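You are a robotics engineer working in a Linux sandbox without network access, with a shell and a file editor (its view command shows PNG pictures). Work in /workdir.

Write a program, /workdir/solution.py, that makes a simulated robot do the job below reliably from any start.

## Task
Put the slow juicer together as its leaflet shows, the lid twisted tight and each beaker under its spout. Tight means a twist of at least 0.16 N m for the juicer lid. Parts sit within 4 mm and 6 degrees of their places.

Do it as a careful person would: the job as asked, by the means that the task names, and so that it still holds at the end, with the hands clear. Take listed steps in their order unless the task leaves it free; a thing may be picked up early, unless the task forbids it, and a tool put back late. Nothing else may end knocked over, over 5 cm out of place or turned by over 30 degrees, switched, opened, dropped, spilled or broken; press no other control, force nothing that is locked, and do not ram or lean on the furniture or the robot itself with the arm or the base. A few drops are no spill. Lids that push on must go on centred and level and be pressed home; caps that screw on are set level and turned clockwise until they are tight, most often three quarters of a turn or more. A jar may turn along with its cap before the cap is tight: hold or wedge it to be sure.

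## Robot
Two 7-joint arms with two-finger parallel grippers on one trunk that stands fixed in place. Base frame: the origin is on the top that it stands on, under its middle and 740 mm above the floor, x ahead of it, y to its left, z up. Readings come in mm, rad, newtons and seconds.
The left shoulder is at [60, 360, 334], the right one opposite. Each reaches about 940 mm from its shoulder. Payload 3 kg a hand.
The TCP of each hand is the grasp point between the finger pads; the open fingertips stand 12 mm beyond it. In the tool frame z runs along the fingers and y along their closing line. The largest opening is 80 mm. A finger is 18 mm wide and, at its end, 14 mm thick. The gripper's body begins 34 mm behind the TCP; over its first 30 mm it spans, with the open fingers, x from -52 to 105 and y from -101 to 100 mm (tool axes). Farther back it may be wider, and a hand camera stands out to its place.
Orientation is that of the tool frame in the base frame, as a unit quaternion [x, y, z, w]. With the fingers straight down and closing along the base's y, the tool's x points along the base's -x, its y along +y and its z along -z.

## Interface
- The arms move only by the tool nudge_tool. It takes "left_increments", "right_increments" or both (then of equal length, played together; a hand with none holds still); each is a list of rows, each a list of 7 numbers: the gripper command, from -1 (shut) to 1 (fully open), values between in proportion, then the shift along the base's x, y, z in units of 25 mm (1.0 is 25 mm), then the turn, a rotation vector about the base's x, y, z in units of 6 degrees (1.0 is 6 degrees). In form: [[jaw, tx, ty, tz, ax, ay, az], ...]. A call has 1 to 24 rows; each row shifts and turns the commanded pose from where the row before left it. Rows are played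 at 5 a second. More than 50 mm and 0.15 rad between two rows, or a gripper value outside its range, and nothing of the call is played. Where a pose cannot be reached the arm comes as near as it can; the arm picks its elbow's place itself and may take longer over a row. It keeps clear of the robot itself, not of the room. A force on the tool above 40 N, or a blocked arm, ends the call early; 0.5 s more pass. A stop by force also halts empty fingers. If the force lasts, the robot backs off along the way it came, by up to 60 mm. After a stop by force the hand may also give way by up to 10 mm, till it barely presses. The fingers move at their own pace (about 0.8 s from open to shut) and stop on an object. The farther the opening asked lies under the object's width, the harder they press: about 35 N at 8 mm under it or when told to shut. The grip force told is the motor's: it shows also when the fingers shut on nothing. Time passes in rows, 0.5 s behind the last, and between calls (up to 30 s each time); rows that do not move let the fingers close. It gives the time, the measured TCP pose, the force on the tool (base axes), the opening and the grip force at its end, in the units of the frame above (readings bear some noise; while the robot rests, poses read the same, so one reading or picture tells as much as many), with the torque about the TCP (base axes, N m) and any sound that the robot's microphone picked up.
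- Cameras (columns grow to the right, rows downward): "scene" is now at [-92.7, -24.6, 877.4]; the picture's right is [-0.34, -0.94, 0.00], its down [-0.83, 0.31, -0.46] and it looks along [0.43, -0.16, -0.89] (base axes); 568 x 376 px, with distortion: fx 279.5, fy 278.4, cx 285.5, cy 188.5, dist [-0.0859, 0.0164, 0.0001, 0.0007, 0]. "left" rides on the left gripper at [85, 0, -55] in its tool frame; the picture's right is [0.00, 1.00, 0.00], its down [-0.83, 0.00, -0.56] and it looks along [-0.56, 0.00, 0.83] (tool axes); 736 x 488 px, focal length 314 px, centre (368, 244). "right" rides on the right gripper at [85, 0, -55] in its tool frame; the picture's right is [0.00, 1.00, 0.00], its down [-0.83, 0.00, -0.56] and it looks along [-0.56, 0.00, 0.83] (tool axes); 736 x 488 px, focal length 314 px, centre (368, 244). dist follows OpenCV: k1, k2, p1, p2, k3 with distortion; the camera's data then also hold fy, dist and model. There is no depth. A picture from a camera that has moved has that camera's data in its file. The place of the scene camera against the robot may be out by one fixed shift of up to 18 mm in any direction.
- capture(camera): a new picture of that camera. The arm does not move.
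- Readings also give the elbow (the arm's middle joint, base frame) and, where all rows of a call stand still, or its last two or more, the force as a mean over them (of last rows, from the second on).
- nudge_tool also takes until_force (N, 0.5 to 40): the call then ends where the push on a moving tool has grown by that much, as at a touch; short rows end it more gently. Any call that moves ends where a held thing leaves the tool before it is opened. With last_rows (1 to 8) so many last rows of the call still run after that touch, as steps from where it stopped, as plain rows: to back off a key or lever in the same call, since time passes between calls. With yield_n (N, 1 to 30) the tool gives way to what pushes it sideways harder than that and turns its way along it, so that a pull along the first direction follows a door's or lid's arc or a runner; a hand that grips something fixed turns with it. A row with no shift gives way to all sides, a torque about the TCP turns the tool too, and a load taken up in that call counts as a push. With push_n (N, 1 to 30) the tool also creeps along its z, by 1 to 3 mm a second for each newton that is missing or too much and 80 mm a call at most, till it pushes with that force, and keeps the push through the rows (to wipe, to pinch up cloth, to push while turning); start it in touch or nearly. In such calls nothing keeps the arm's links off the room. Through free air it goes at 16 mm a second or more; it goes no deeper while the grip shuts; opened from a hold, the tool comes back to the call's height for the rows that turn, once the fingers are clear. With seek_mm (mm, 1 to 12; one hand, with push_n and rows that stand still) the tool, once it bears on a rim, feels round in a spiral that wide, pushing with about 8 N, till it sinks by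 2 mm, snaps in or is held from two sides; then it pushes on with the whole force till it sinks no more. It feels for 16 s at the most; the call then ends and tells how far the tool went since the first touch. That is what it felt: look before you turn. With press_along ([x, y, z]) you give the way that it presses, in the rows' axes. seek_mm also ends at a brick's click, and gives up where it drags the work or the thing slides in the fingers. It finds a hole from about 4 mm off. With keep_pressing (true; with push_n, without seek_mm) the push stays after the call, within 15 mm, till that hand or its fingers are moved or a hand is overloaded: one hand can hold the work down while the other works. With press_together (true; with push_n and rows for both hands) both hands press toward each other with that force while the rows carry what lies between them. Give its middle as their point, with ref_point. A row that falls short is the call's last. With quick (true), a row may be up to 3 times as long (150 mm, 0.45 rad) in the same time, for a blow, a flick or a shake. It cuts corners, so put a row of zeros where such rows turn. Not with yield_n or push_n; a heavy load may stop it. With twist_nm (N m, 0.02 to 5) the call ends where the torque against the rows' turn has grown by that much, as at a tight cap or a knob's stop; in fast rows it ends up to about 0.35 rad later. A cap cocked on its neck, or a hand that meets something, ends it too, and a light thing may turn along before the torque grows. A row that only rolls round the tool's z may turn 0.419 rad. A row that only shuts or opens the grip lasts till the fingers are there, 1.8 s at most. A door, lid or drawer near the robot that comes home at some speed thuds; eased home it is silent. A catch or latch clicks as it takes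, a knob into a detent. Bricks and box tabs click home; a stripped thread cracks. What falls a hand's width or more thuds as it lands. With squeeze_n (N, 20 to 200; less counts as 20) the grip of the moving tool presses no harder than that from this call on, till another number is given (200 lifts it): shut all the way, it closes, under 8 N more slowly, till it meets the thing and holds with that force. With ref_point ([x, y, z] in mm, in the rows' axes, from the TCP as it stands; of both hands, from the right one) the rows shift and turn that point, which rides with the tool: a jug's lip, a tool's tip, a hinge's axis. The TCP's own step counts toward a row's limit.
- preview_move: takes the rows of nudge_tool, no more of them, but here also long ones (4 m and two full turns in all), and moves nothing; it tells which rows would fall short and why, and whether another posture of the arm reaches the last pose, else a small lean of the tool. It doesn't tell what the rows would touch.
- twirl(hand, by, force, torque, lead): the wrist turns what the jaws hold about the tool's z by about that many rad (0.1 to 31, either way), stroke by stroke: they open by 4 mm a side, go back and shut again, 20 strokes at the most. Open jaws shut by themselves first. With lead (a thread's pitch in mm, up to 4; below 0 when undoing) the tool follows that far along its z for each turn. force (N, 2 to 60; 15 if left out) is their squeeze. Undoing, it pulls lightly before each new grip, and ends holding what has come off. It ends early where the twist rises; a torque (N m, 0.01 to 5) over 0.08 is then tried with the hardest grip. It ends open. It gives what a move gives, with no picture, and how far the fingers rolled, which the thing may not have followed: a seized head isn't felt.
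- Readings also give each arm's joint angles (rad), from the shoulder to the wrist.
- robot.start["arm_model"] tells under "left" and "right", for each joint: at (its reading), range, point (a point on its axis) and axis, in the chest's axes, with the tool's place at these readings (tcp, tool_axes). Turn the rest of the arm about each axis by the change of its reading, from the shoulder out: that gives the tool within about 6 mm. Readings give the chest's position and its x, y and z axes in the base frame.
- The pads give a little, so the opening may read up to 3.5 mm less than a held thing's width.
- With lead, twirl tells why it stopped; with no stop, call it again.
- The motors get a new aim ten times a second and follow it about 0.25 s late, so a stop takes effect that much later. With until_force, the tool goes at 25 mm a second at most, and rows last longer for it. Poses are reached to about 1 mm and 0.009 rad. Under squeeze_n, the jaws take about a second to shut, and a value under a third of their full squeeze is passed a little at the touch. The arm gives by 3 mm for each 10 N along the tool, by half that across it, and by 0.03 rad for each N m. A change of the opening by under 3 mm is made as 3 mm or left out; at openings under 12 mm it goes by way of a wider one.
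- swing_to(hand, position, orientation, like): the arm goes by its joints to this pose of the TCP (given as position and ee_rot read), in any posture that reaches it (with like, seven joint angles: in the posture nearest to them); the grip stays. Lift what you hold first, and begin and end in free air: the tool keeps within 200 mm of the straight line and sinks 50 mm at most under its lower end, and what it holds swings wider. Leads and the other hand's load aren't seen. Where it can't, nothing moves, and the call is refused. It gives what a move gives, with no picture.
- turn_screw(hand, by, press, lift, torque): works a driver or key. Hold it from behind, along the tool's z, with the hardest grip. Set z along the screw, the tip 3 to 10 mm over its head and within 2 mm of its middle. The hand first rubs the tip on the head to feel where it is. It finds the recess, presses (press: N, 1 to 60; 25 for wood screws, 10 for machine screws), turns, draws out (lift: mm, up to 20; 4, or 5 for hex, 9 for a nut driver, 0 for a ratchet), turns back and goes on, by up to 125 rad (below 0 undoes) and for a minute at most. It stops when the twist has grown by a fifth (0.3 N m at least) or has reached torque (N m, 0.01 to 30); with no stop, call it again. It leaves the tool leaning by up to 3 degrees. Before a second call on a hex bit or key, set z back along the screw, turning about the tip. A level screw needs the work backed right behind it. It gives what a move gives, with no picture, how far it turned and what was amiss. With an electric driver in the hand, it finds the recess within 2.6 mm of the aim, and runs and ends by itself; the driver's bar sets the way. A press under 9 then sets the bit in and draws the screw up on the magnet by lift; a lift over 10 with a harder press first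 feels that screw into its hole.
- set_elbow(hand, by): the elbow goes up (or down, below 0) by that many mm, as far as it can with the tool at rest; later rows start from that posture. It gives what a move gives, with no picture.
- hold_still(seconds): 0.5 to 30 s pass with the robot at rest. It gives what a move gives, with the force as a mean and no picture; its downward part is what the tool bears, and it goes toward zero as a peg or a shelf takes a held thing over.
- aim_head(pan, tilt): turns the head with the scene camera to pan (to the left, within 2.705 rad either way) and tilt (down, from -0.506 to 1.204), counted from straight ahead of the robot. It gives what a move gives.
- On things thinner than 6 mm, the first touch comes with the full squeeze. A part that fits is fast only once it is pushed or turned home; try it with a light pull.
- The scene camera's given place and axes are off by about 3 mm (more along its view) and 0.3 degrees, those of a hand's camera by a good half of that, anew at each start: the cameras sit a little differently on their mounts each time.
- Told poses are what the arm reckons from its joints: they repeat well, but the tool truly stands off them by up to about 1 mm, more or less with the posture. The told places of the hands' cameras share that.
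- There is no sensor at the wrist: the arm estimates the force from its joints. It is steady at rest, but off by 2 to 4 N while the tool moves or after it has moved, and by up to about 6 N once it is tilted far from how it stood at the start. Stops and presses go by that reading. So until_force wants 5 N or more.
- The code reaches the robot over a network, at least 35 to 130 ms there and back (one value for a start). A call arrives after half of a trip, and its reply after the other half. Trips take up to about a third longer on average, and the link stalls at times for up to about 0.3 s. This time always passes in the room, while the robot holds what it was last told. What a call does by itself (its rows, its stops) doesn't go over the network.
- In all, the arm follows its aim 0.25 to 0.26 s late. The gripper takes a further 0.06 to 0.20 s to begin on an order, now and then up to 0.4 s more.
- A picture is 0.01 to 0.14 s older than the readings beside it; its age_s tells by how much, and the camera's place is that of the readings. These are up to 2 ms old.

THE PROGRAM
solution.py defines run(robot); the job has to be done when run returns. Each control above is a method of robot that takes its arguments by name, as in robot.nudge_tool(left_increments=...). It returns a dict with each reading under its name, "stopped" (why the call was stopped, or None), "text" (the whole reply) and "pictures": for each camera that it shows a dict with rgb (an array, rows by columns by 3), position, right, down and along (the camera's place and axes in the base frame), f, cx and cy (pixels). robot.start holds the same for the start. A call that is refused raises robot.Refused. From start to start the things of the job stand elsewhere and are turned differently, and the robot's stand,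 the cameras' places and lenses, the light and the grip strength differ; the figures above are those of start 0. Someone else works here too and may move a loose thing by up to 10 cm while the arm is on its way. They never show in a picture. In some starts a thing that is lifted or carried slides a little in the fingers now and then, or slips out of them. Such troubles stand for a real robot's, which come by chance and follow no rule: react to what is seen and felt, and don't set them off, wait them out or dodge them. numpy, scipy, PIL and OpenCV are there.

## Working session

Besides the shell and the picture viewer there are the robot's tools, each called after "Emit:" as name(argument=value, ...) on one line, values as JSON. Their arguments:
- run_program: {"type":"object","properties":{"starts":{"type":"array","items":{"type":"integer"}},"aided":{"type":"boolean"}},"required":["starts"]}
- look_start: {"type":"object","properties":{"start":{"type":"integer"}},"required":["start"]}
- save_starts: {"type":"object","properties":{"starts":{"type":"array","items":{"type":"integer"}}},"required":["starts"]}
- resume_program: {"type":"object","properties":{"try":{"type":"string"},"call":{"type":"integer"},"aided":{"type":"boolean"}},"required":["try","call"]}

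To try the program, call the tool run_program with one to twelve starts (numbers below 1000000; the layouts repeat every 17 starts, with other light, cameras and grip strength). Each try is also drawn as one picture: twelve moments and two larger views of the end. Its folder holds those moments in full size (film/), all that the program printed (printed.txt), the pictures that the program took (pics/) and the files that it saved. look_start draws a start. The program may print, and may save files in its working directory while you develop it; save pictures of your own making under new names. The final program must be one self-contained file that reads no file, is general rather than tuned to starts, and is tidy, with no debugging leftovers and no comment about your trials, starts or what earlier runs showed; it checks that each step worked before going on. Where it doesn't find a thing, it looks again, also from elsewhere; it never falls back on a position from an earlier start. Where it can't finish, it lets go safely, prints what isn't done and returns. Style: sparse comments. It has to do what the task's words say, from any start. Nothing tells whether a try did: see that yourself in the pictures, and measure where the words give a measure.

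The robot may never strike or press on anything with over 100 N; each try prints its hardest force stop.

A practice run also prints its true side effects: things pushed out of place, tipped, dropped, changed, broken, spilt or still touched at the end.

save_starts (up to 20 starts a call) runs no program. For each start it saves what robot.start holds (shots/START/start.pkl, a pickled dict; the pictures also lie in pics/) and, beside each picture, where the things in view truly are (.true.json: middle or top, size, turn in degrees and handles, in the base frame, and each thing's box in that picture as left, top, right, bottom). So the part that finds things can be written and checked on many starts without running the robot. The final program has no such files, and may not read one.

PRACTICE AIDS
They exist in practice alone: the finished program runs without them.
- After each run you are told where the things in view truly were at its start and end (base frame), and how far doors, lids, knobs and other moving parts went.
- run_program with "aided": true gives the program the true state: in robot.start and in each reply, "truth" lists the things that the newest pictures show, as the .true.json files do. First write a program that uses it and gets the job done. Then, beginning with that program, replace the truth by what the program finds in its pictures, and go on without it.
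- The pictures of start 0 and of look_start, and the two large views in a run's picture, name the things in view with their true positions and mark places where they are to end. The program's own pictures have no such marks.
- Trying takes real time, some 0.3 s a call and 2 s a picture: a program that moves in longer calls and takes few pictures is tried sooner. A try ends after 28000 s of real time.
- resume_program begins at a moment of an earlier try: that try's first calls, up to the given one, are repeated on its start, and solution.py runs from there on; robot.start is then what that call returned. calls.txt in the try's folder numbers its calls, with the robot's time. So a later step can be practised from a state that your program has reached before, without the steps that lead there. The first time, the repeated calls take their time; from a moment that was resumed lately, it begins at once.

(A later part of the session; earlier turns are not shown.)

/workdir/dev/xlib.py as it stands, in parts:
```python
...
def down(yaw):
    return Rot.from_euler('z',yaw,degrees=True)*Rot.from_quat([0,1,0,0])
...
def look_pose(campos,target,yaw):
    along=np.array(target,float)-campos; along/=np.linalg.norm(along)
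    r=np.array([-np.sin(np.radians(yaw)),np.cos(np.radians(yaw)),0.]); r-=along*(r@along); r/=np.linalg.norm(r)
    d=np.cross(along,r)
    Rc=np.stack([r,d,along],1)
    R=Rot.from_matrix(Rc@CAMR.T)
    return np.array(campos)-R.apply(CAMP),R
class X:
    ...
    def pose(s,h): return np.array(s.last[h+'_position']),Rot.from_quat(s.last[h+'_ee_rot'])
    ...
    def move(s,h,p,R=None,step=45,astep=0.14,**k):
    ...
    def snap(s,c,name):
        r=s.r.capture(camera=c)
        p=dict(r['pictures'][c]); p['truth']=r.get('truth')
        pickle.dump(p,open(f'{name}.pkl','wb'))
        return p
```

View /workdir/pics/l0.png

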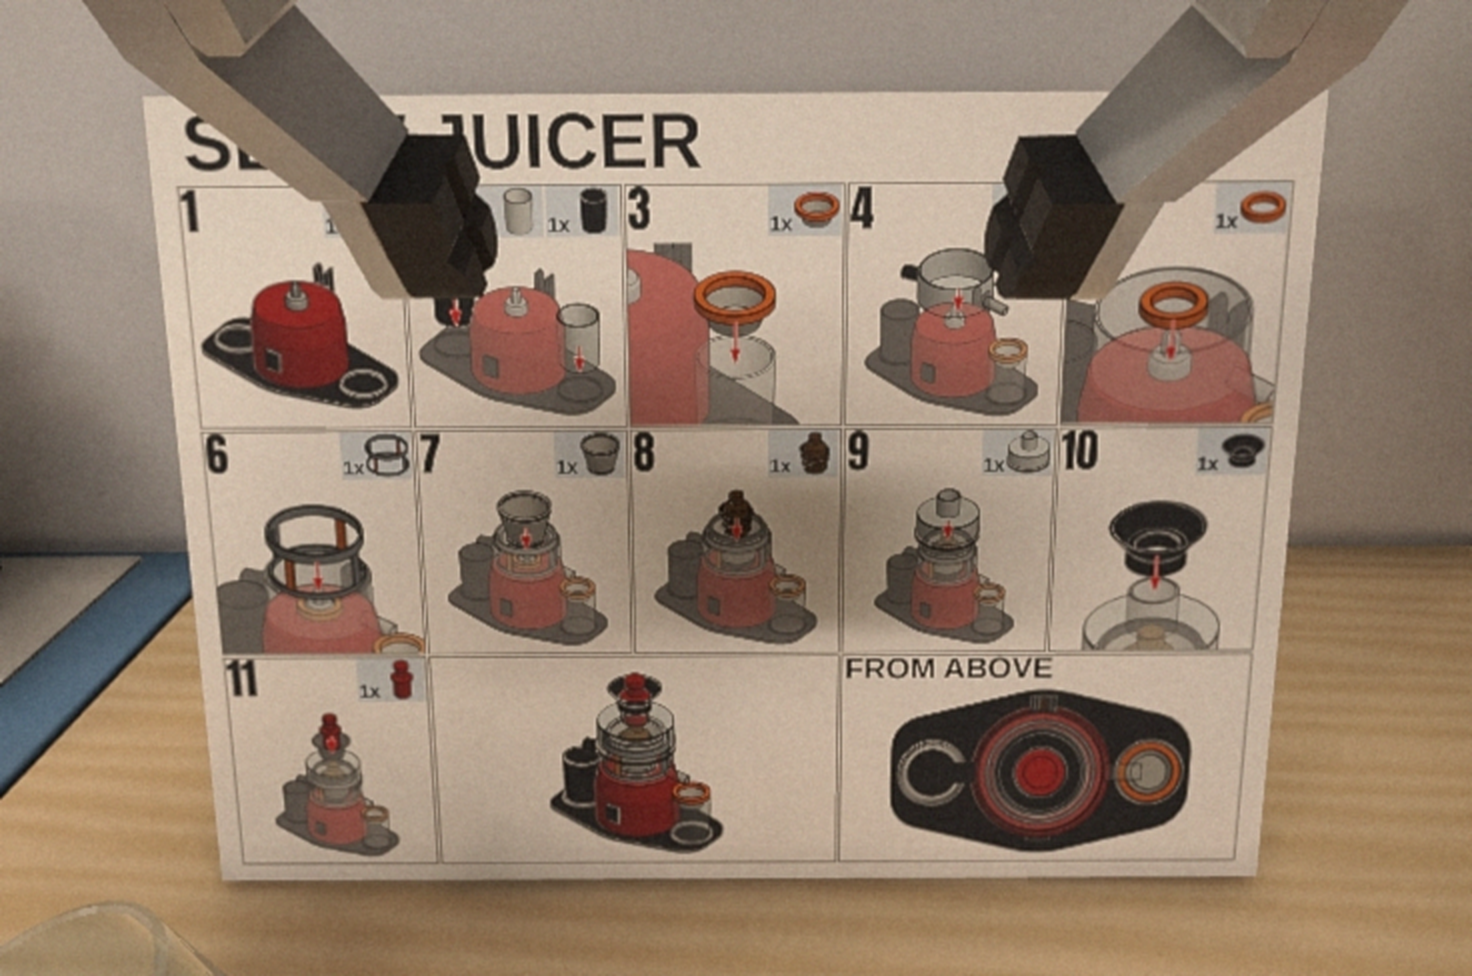

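View /workdir/pics/l1.png

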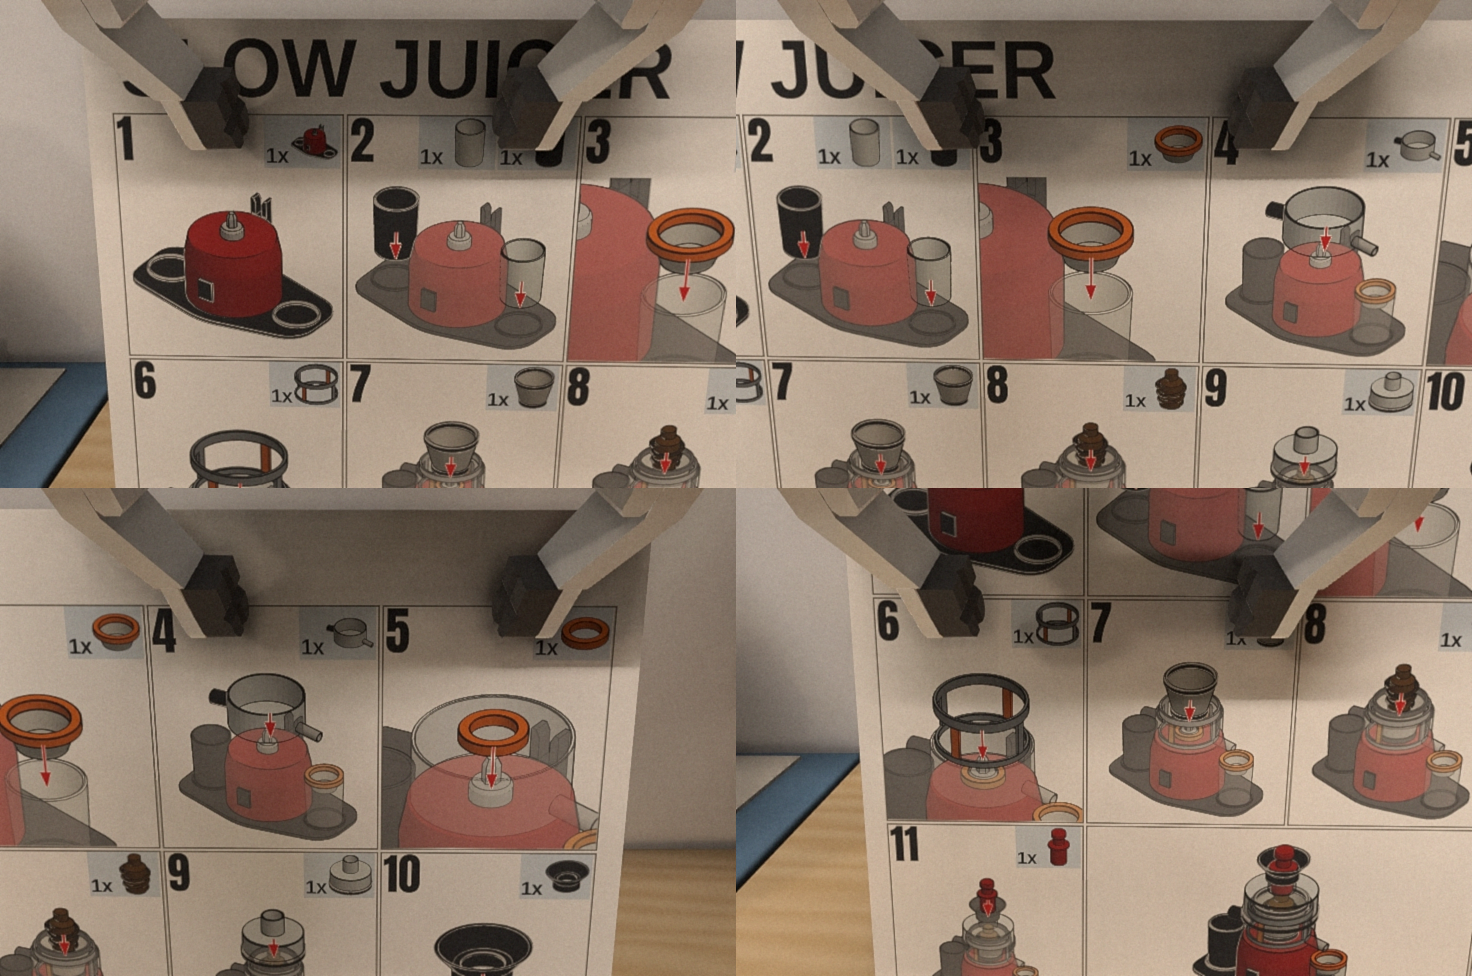

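View /workdir/pics/l2.png

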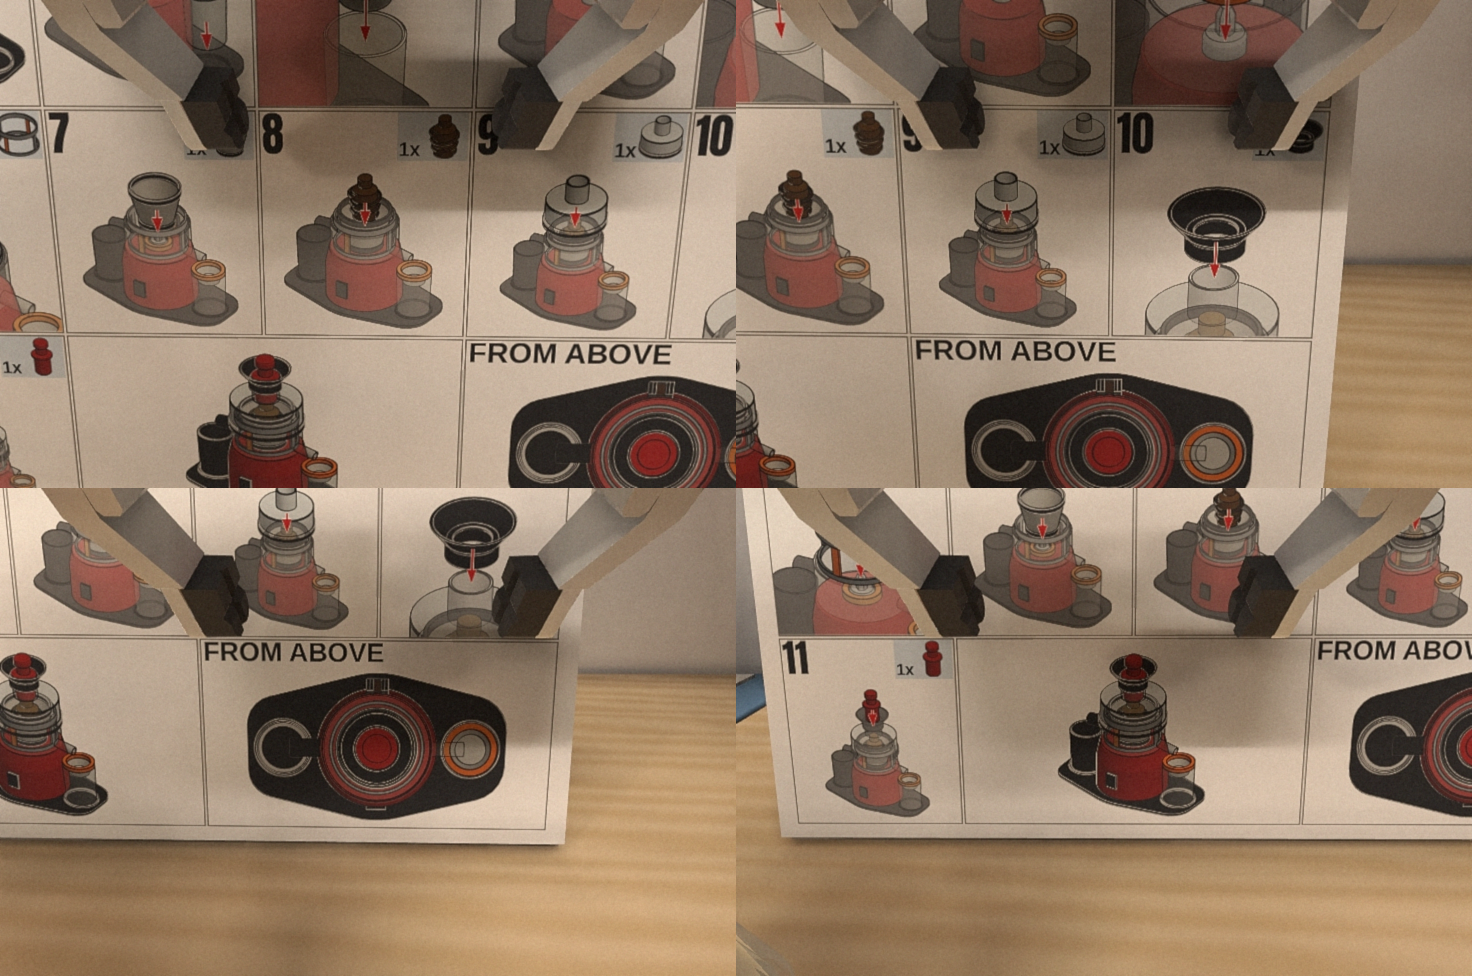

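```bash
cd /workdir; cat dev/xlib.py > solution.py; cat >> solution.py <<'E'
def run(robot):
    x=X(robot)
    T={t['name']:t for t in robot.start['truth']} if isinstance(robot.start['truth'],list) else None
    print(robot.start['truth'])
    for h,names in (('left',['juice beaker','pulp beaker','juicing bowl','shaft seal','wiper cage','foam strainer']),('right',['juicer base','sieve cone','pusher','auger','hopper','juicer lid'])):
        for nme in names:
            t=T[nme]; c=np.array(t['centre']); top=t['foot_top_z'][1]
            yaw=np.degrees(np.arctan2(c[1]-(360 if h=='left' else -360),c[0]-60))
            yaw=np.clip(yaw,-60,60)
            if nme in('juice beaker','pulp beaker','juicing bowl'): yaw=-70
            for i,(el,d,dy) in enumerate([(88,150,0),(56,170,0),(56,170,70 if yaw<0 else -70)]):
                a=np.radians(yaw+dy); e=np.radians(el)
                v=np.array([np.cos(a)*np.cos(e),np.sin(a)*np.cos(e),-np.sin(e)])
                tg=np.array([c[0],c[1],top*0.8])
                if nme=='juicer base': d+=40
                p,R=look_pose(tg-v*d,tg,yaw+dy)
                if i==0:
                    p0,_=x.pose(h); x.move(h,[p0[0],p0[1],260]); x.move(h,[p[0],p[1],260],R)
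                r=x.move(h,p,R); print(nme,p,r[h+'_position'],r['time'])
                x.snap(h,f"{nme.replace(' ','_')}{i}")
        p0,_=x.pose(h); x.move(h,[p0[0],p0[1],300]); x.move(h,[400,450 if h=='left' else -450,330],down(0))
E
```

```text
(no output)
```

Emit:
run_program(starts=[8], aided=true)

```text
start 8: the program ran to its end; ended at 121 s after 100 calls; force stops 0; side effects: pressed on wallx- with the arm or base; picture: runs/004_start8/film.png
truly, at the start (base frame, mm): juicer base middle [372.0, -85.0, 67.0], turned -90.0 degrees; juice beaker middle [378.0, 430.0, 38.0], turned -124.0 degrees; foam strainer middle [225.0, 379.0, 12.0], turned 19.0 degrees; pulp beaker middle [477.0, 399.0, 40.0], turned 5.0 degrees; shaft seal middle [295.0, 119.0, 5.0], turned -79.0 degrees; wiper cage middle [169.0, 231.0, 29.0], turned -32.0 degrees; pusher middle [198.0, -272.0, 41.0], turned -98.0 degrees; sieve cone middle [172.0, -59.0, 35.0], turned -123.0 degrees; auger middle [259.0, -431.0, 37.0], turned -180.0 degrees; juicing bowl middle [421.0, 196.0, 25.0], turned -87.0 degrees; hopper middle [501.0, -437.0, 18.0], turned -21.0 degrees; juicer lid middle [565.0, -260.0, 46.0], turned -151.0 degrees; juicer leaflet middle [636.0, 185.0, 133.0], turned -90.0 degrees
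truly, at the end (base frame, mm): juicer base middle [372.0, -85.0, 67.0], turned -90.0 degrees; juice beaker middle [378.0, 430.0, 38.0], turned -124.0 degrees; foam strainer middle [225.0, 379.0, 12.0], turned 19.0 degrees; pulp beaker middle [477.0, 399.0, 40.0], turned 5.0 degrees; wiper cage middle [169.0, 231.0, 29.0], turned -32.0 degrees; pusher middle [198.0, -272.0, 41.0], turned -98.0 degrees; sieve cone middle [172.0, -59.0, 35.0], turned -123.0 degrees; juicing bowl middle [421.0, 196.0, 25.0], turned -87.0 degrees; hopper middle [501.0, -437.0, 18.0], turned -21.0 degrees; juicer lid middle [565.0, -260.0, 46.0], turned -151.0 degrees; juicer leaflet middle [636.0, 185.0, 133.0], turned -90.0 degrees
74] [180.4, 217.0, 115.8] 46.5
wiper cage [159.37648819 227.4599018  132.04202474] [180.3, 217.1, 116.7] 47.4
foam strainer [262.14004824 383.27673283  77.2745254 ] [262.6, 383.0, 77.8] 53.2
foam strainer [214.81332634 377.82698909 104.84202474] [244.6, 380.9, 87.3] 54.6
foam strainer [220.41368272 388.17114871 104.84202474] [244.5, 380.8, 87.1] 55.5
juicer base [398.9989076  -61.20288593 205.25015848] [399.1, -60.5, 205.3] 62.4
juicer base [ 347.52756946 -106.57025127  226.00352764] [348.0, -107.1, 225.7] 64.1
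juicer base [343.36052985 -69.38089805 226.00352764] [342.5, -68.8, 225.4] 66.6
sieve cone [190.69273674 -26.62323024 114.0745254 ] [190.7, -27.1, 114.4] 74.3
sieve cone [166.87300588 -67.8802143  141.64202474] [168.4, -64.9, 139.5] 76.0
sieve cone [161.90179289 -57.21941363 141.64202474] [162.4, -57.0, 141.4] 78.5
STOP nudge_tool stopped in row 7 (right hand): the arm was blocked (forearm on something outside); the commanded pose is now the measured one
STOP nudge_tool stopped in row 3 (right hand): the arm was blocked (forearm on something outside); the commanded pose is now the measured one
pusher [ 229.52185932 -251.8991042   123.6745254 ] [217.3, -207.3, 212.2] 85.1
STOP nudge_tool stopped in row 2 (right hand): the arm was blocked (forearm on something outside); the commanded pose is now the measured one
pusher [ 189.35426826 -277.51322024  151.24202474] [220.4, -208.2, 210.9] 87.3
pusher [ 189.86225321 -265.76130206  151.24202474] [207.4, -233.8, 184.7] 91.7
auger [ 294.21146868 -443.56288581  117.2745254 ] [208.1, -235.2, 198.3] 94.2
auger [ 249.34229202 -427.55428509  144.84202474] [208.1, -235.2, 198.3] 95.1
auger [ 252.45895646 -438.89677302  144.84202474] [208.1, -235.2, 198.3] 96.0
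hopper [ 537.82830919 -443.4303397    86.8745254 ] [538.0, -443.4, 86.4] 101.2
hopper [ 490.8988293  -435.23630353  114.44202474] [490.7, -435.4, 115.0] 102.7
hopper [ 495.88786359 -445.88877585  114.44202474] [495.7, -445.3, 113.8] 105.2
STOP nudge_tool stopped in row 8 (right hand): the arm was blocked (hand on something outside); the commanded pose is now the measured one
STOP nudge_tool stopped in row 3 (right hand): the arm was blocked (hand on something outside); the commanded pose is now the measured one
juicer lid [ 601.67337182 -252.73794617  131.6745254 ] [586.7, -260.7, 217.9] 112.3
juicer lid [ 554.94132511 -261.99181681  159.24202474] [555.4, -261.0, 158.7] 114.6
juicer lid [ 559.68803501 -251.2291789   159.24202474] [559.7, -251.0, 160.3] 117.1
```

View /workdir/runs/004_start8/film.png

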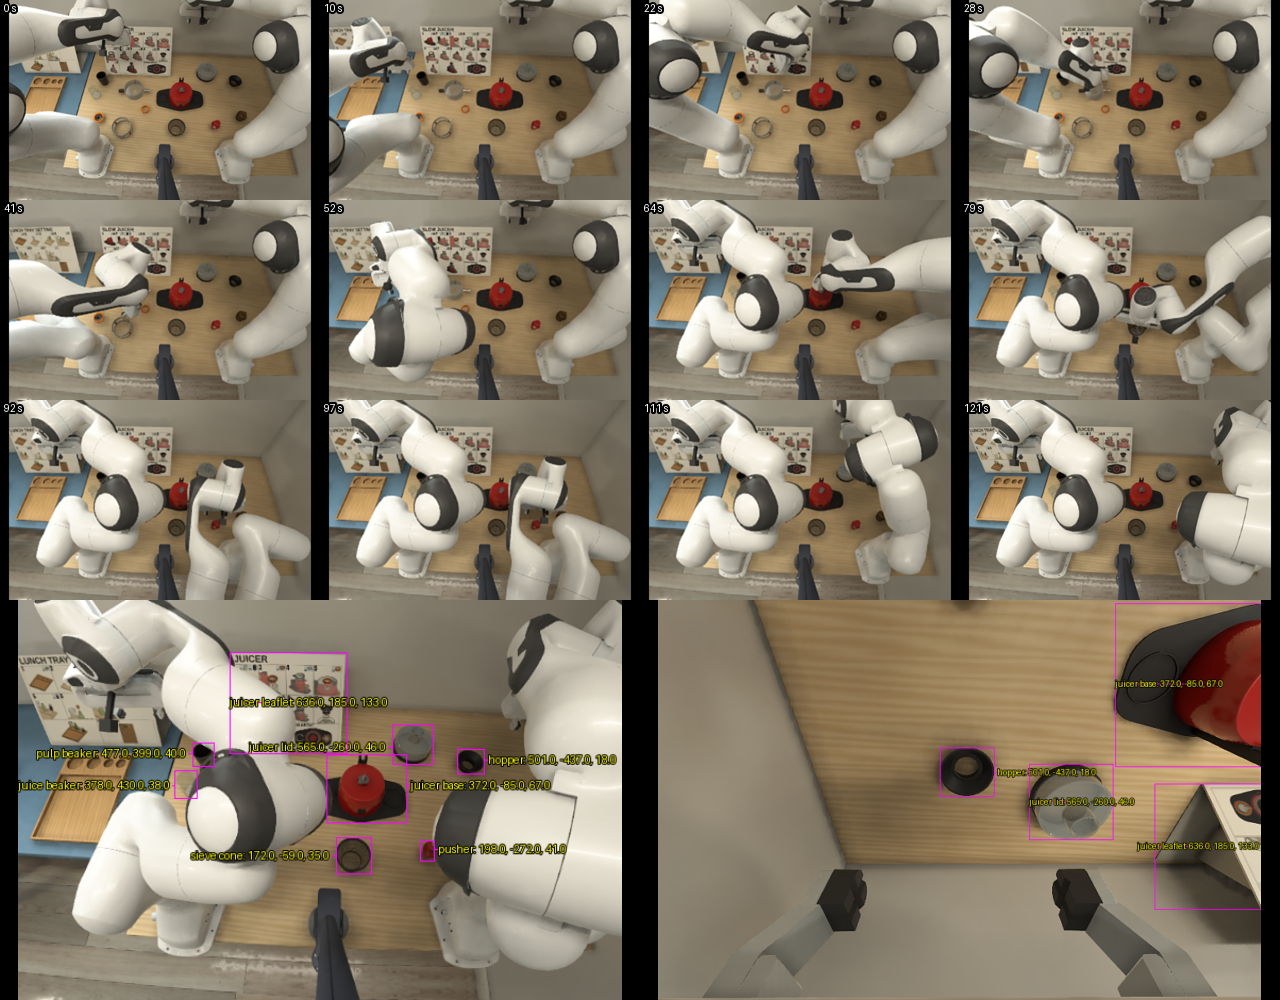

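```bash
cd /workdir; cut -c1-300 runs/004_start8/printed.txt | head -24; cat > dev/mont.py <<'E'
import pickle,numpy as np,sys
from PIL import Image
def load(f):
    if f.endswith('.pkl'): return pickle.load(open(f,'rb'))['rgb']
    return np.array(Image.open(f).convert('RGB'))
def mont(fs,out,cols=3,crop=None,scale=1,flip=True,gain=1):
    ims=[]
    for f in fs:
        im=load(f) if isinstance(f,str) else f
        if crop: im=im[crop[1]:crop[3],crop[0]:crop[2]]
        if flip: im=im[::-1,::-1]
        if gain!=1: im=(255*(im/255.)**(1/gain)).astype(np.uint8)
        if scale!=1: im=np.array(Image.fromarray(np.ascontiguousarray(im)).resize((int(im.shape[1]*scale),int(im.shape[0]*scale)),Image.LANCZOS))
        ims.append(im)
    H=max(i.shape[0] for i in ims); W=max(i.shape[1] for i in ims)
    ims=[np.pad(i,((0,H-i.shape[0]),(0,W-i.shape[1]),(0,0))) for i in ims]
    while len(ims)%cols: ims.append(np.zeros_like(ims[0]))
    Image.fromarray(np.vstack([np.hstack(ims[i:i+cols]) for i in range(0,len(ims),cols)])).save(out)
E
python3 -c "
import sys; sys.path.insert(0,'dev')
from mont import *
d='runs/004_start8/'
mont([d+f'{n}{i}.pkl' for n in ['juicer_base','juicing_bowl'] for i in range(3)],'pics/a.png',crop=(118,40,618,420),scale=1.3,gain=1.4)
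mont([d+f'{n}{i}.pkl' for n in ['juicer_lid','sieve_cone','wiper_cage'] for i in range(3)],'pics/b.png',crop=(188,90,548,400),scale=1.6,gain=1.4)
"
```

```text
[{'name': 'juicer base', 'centre': [372.0, -85.0, 67.0], 'size': [284.0, 164.0, 134.0], 'yaw': -90.0, 'tilt': 0, 'foot_top_z': [0.0, 134.0]}, {'name': 'juice beaker', 'centre': [378.0, 430.0, 38.0], 'size': [60.0, 60.0, 76.0], 'yaw': -124.0, 'tilt': 0, 'foot_top_z': [0.0, 76.0]}, {'name': 'foam stra
juice beaker [390.786585   394.86914645 118.8745254 ] [389.9, 394.6, 119.3] 5.0
juice beaker [374.49292947 439.63559708 146.44202474] [374.9, 439.9, 146.1] 6.6
juice beaker [367.74601176 430.         146.44202474] [367.2, 430.5, 146.0] 9.1
pulp beaker [489.786585   363.86914645 122.0745254 ] [489.0, 363.3, 122.6] 14.4
pulp beaker [473.49292947 408.63559708 149.64202474] [474.5, 409.0, 149.2] 15.9
pulp beaker [466.74601176 399.         149.64202474] [465.7, 398.8, 149.6] 18.4
juicing bowl [433.786585   160.86914645  98.0745254 ] [433.9, 160.5, 98.3] 23.7
juicing bowl [417.49292947 205.63559708 125.64202474] [417.5, 205.8, 125.7] 25.6
juicing bowl [410.74601176 196.         125.64202474] [410.3, 196.1, 126.0] 28.1
shaft seal [321.10022753  92.23338368  65.2745254 ] [320.7, 91.9, 65.1] 33.0
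shaft seal [287.84129901 126.34147634  92.84202474] [288.5, 126.0, 92.9] 34.5
shaft seal [285.65284892 114.78395429  92.84202474] [285.6, 115.6, 93.1] 37.0
wiper cage [193.129004   202.44365582 104.4745254 ] [192.3, 201.8, 105.2] 42.5
wiper cage [162.38196096 238.83235813 132.04202474] [180.4, 217.0, 115.8] 46.5
wiper cage [159.37648819 227.4599018  132.04202474] [180.3, 217.1, 116.7] 47.4
foam strainer [262.14004824 383.27673283  77.2745254 ] [262.6, 383.0, 77.8] 53.2
foam strainer [214.81332634 377.82698909 104.84202474] [244.6, 380.9, 87.3] 54.6
foam strainer [220.41368272 388.17114871 104.84202474] [244.5, 380.8, 87.1] 55.5
juicer base [398.9989076  -61.20288593 205.25015848] [399.1, -60.5, 205.3] 62.4
juicer base [ 347.52756946 -106.57025127  226.00352764] [348.0, -107.1, 225.7] 64.1
juicer base [343.36052985 -69.38089805 226.00352764] [342.5, -68.8, 225.4] 66.6
sieve cone [190.69273674 -26.62323024 114.0745254 ] [190.7, -27.1, 114.4] 74.3
sieve cone [166.87300588 -67.8802143  141.64202474] [168.4, -64.9, 139.5] 76.0
```

View /workdir/pics/a.png

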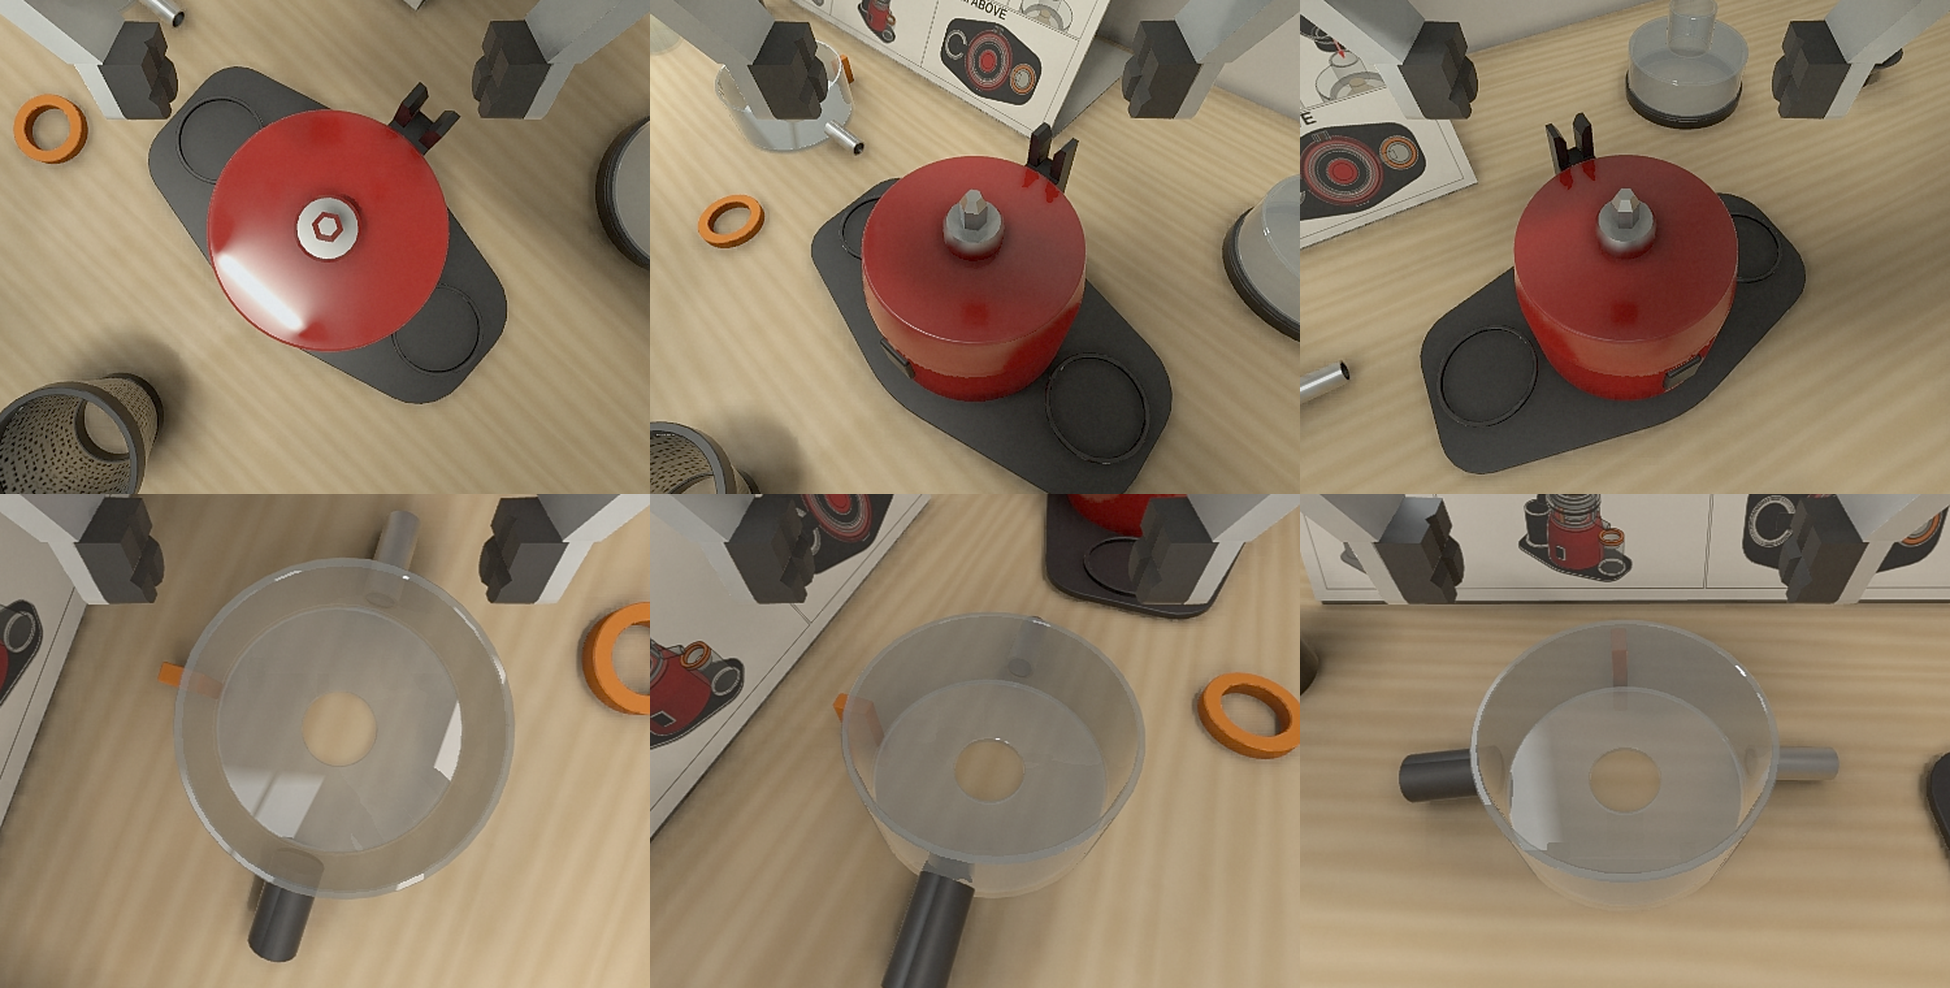

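View /workdir/pics/b.png

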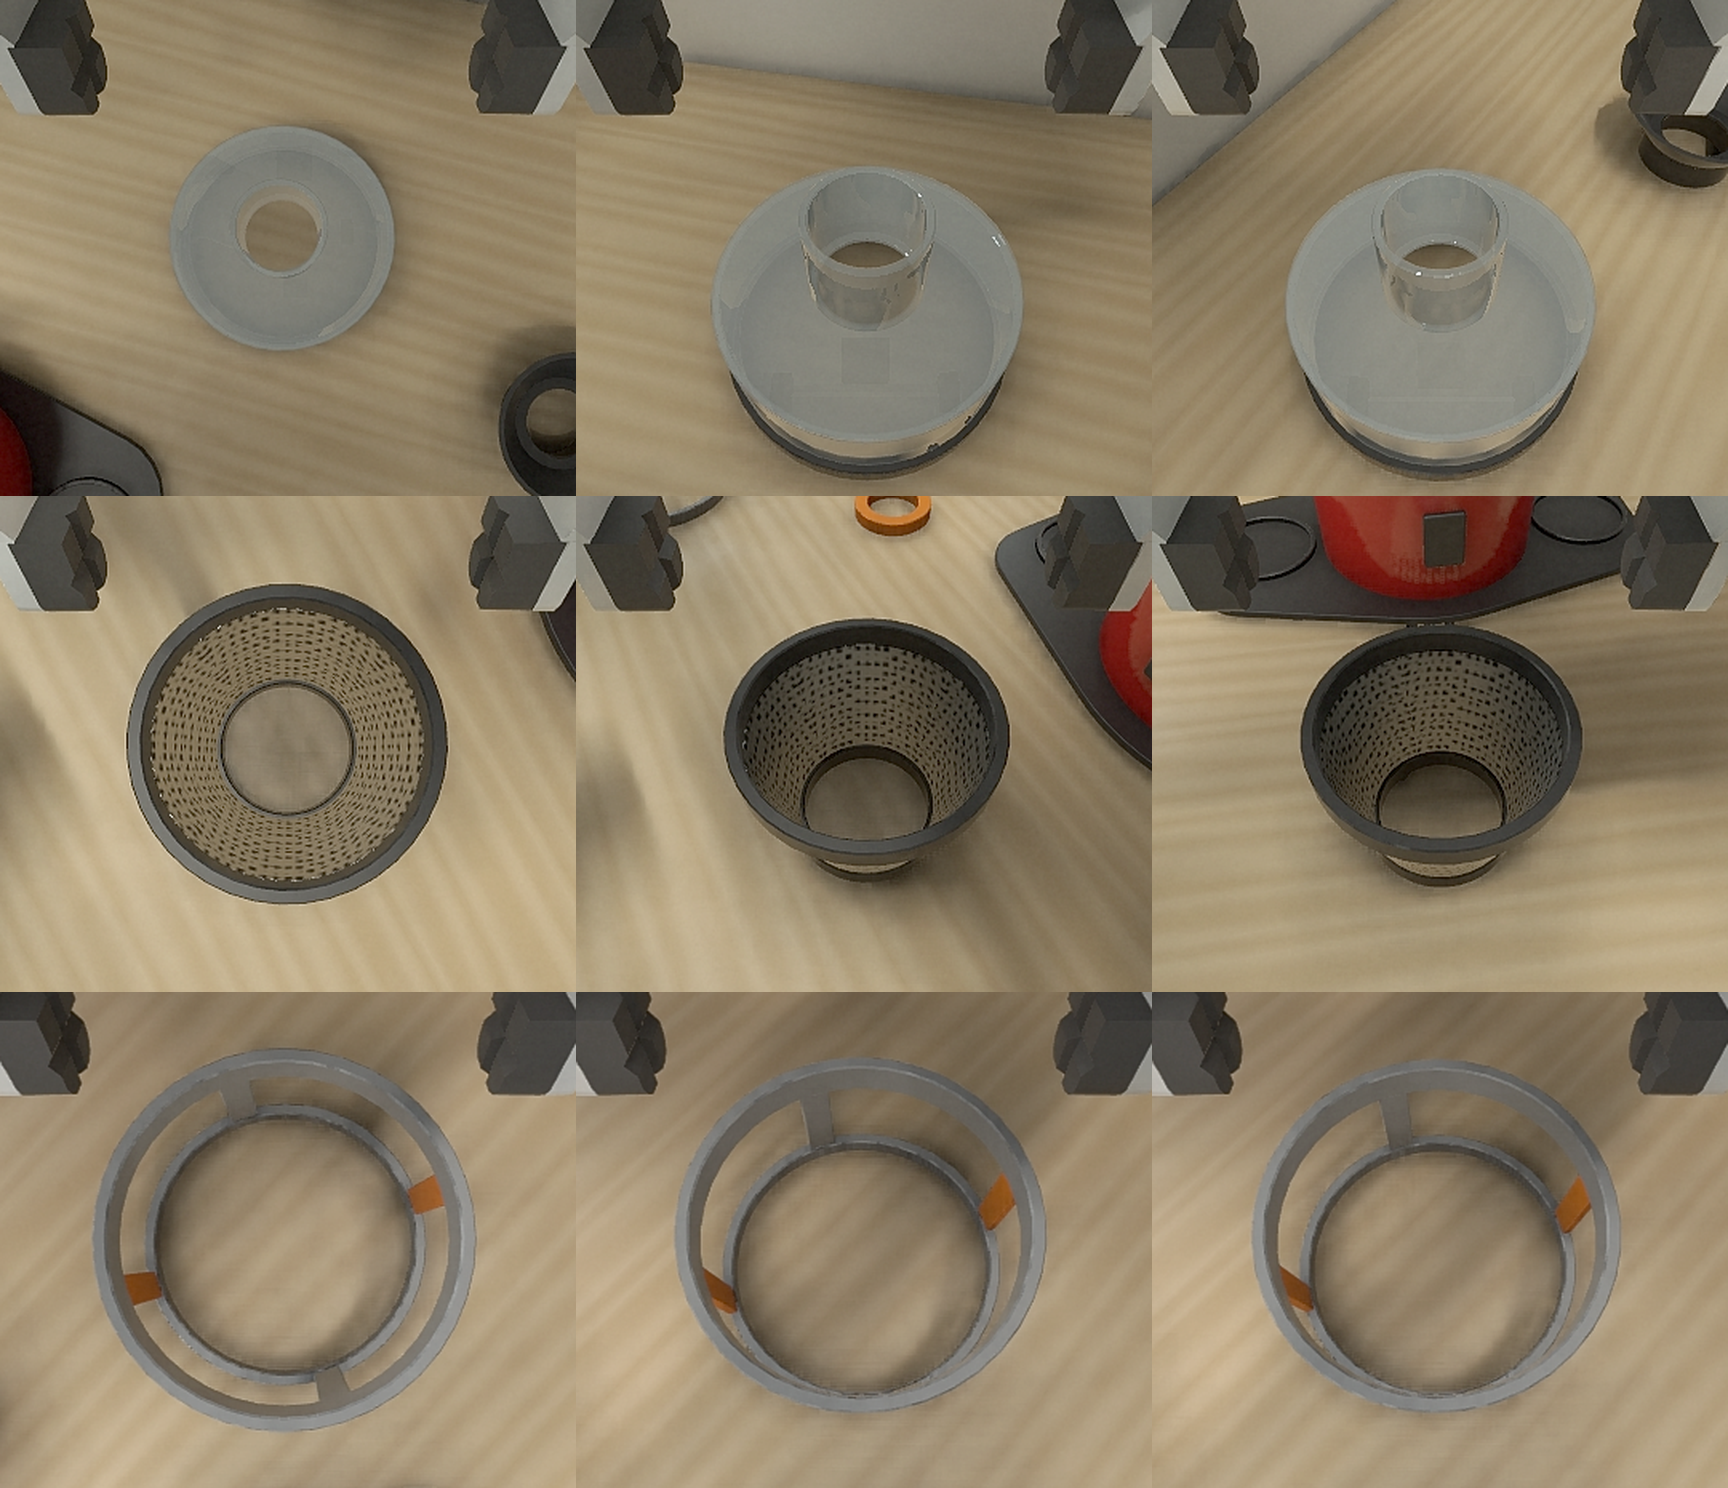

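```bash
cd /workdir; python3 -c "
import sys; sys.path.insert(0,'dev')
from mont import *
d='runs/004_start8/'
mont([d+f'{n}{i}.pkl' for n in ['juice_beaker','pulp_beaker','foam_strainer','hopper'] for i in range(2)],'pics/a.png',cols=4,crop=(228,110,508,380),scale=1.6,gain=1.4)
"; cat runs/004_start8/film/../calls.txt | wc -l; ls runs/004_start8/film; cat start0/pics/000_scene.json
```

```text
100
00_0s.png
01_10s.png
02_22s.png
03_28s.png
04_41s.png
05_52s.png
06_64s.png
07_79s.png
08_92s.png
09_97s.png
10_111s.png
11_121s.png
{"position": [-92.7, -24.6, 877.4], "right": [-0.3439, -0.939, 0.0], "down": [-0.8344, 0.3056, -0.4587], "along": [0.4307, -0.1578, -0.8886], "f": 279.5, "cx": 285.5, "cy": 188.5, "fy": 278.4, "dist": [-0.0859, 0.0164, 0.0001, 0.0007, 0], "model": "radial", "age_s": 0.02}
```

View /workdir/pics/a.png

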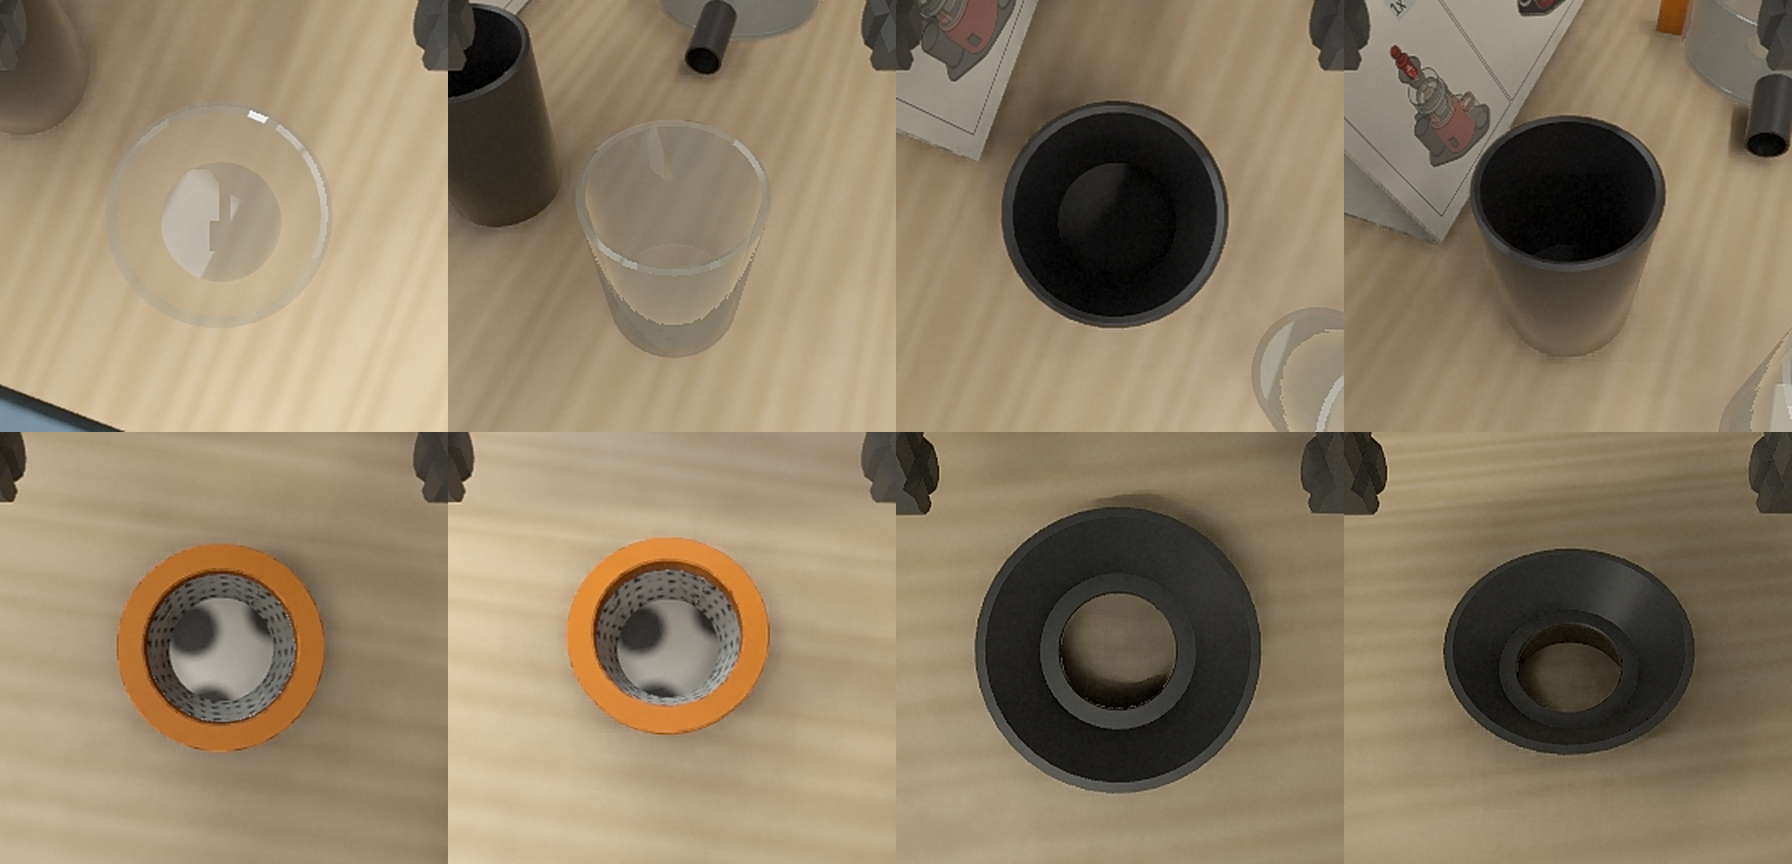

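```bash
cd /workdir; cat > dev/cam.py <<'E'
import numpy as np, cv2, pickle, json
def project(pic,P):
    P=np.asarray(P,float)-pic['position']
    x,y,z=P@pic['right'],P@pic['down'],P@pic['along']
    z=np.where(z>1,z,np.nan); x=x/z; y=y/z
    if 'dist' in pic:
        k1,k2,p1,p2,k3=pic['dist']; r2=x*x+y*y; g=1+k1*r2+k2*r2**2+k3*r2**3
        x,y=x*g+2*p1*x*y+p2*(r2+2*x*x),y*g+p1*(r2+2*y*y)+2*p2*x*y
    return np.stack([pic['cx']+pic['f']*x,pic['cy']+pic.get('fy',pic['f'])*y],-1)
def rectify(pic,z,x0,x1,y0,y1,res):
    xs=np.arange(x1,x0,-res); ys=np.arange(y1,y0,-res)
    X,Y=np.meshgrid(xs,ys,indexing='ij')
    uv=np.nan_to_num(project(pic,np.stack([X,Y,np.full_like(X,z)],-1)),nan=-10).astype(np.float32)
    return cv2.remap(pic['rgb'],uv[...,0],uv[...,1],cv2.INTER_CUBIC)
def backp(pic,u,v,z):
    d=np.array(pic['along'])+np.array(pic['right'])*(u-pic['cx'])/pic['f']+np.array(pic['down'])*(v-pic['cy'])/pic['f']
    return pic['position']+d*(z-pic['position'][2])/d[2]
def loadpic(base):
    from PIL import Image
    p={k:(np.array(v) if isinstance(v,list) else v) for k,v in json.load(open(base+'.json')).items()}
    p['rgb']=np.array(Image.open(base+'.png').convert('RGB')); return p
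E
python3 -c "
import sys; sys.path.insert(0,'dev')
from cam import *
from mont import *
ims=[]
for s in [0,1,3,5,9,11]:
    p=pickle.load(open(f'shots/{s}/start.pkl','rb'))['pictures']['scene']
    im=rectify(p,0,-200,900,-900,900,3).copy()
    for x in range(-200,900,100):
        for y in range(-900,900,100):
            cv2.circle(im,(int((900-y)/3),int((900-x)/3)),1 if x and y else 2,(0,0,255),-1)
    ims.append(im)
mont(ims,'pics/a.png',cols=3,flip=False)
"
```

```text
(no output)
```

View /workdir/pics/a.png

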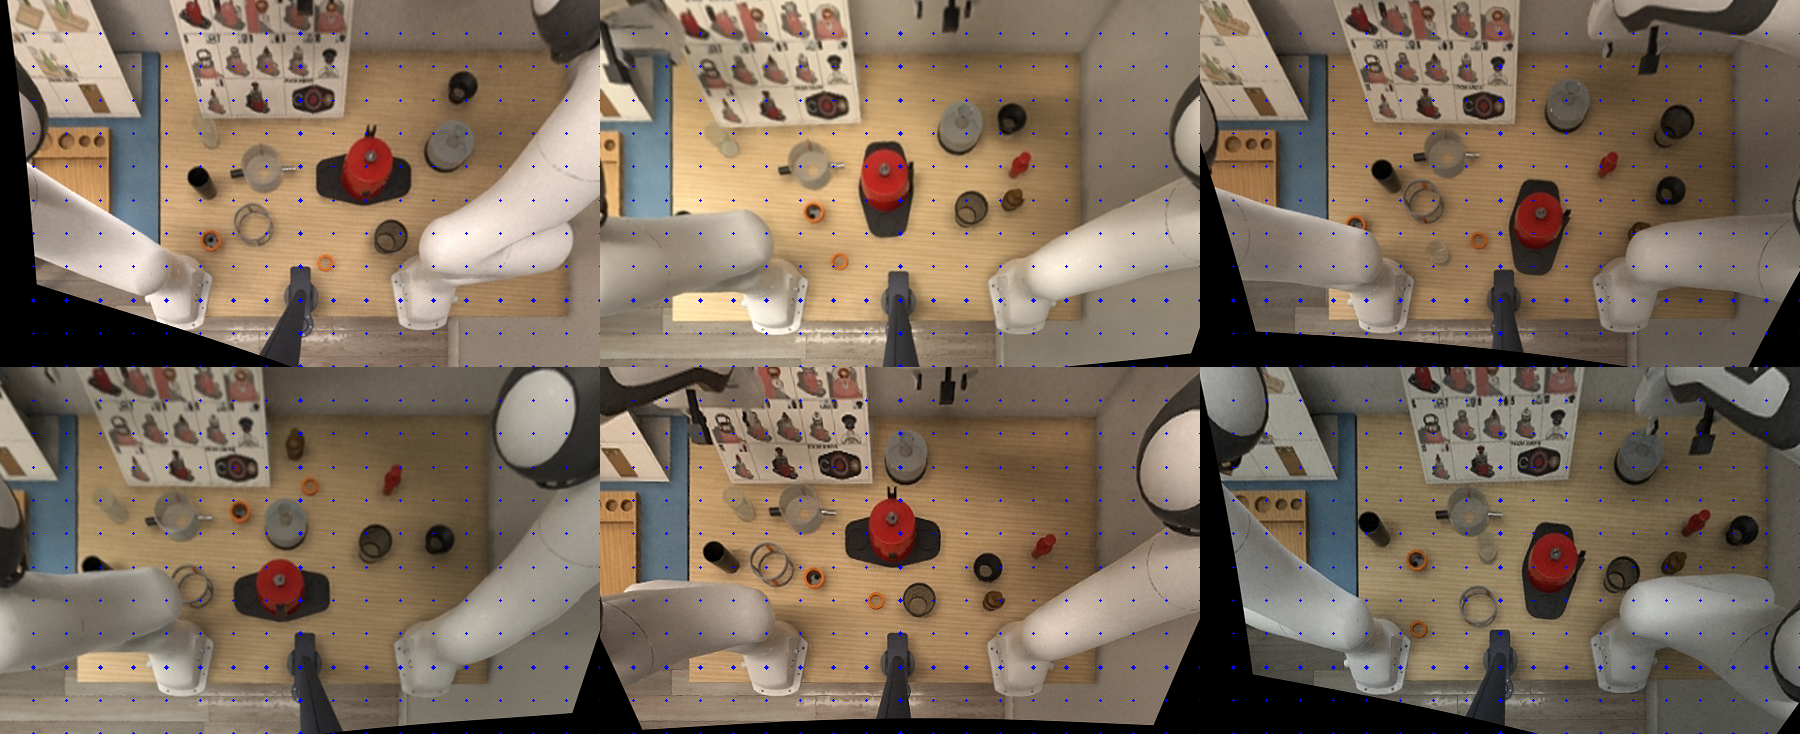

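Emit:
save_starts(starts=[17,18,34,25])

```text
shots/17: start.pkl, pics/000_scene.true.json, pics/000_right.true.json, pics/000_left.true.json
shots/18: start.pkl, pics/000_scene.true.json, pics/000_right.true.json, pics/000_left.true.json
shots/34: start.pkl, pics/000_scene.true.json, pics/000_right.true.json, pics/000_left.true.json
shots/25: start.pkl, pics/000_scene.true.json, pics/000_right.true.json, pics/000_left.true.json
```

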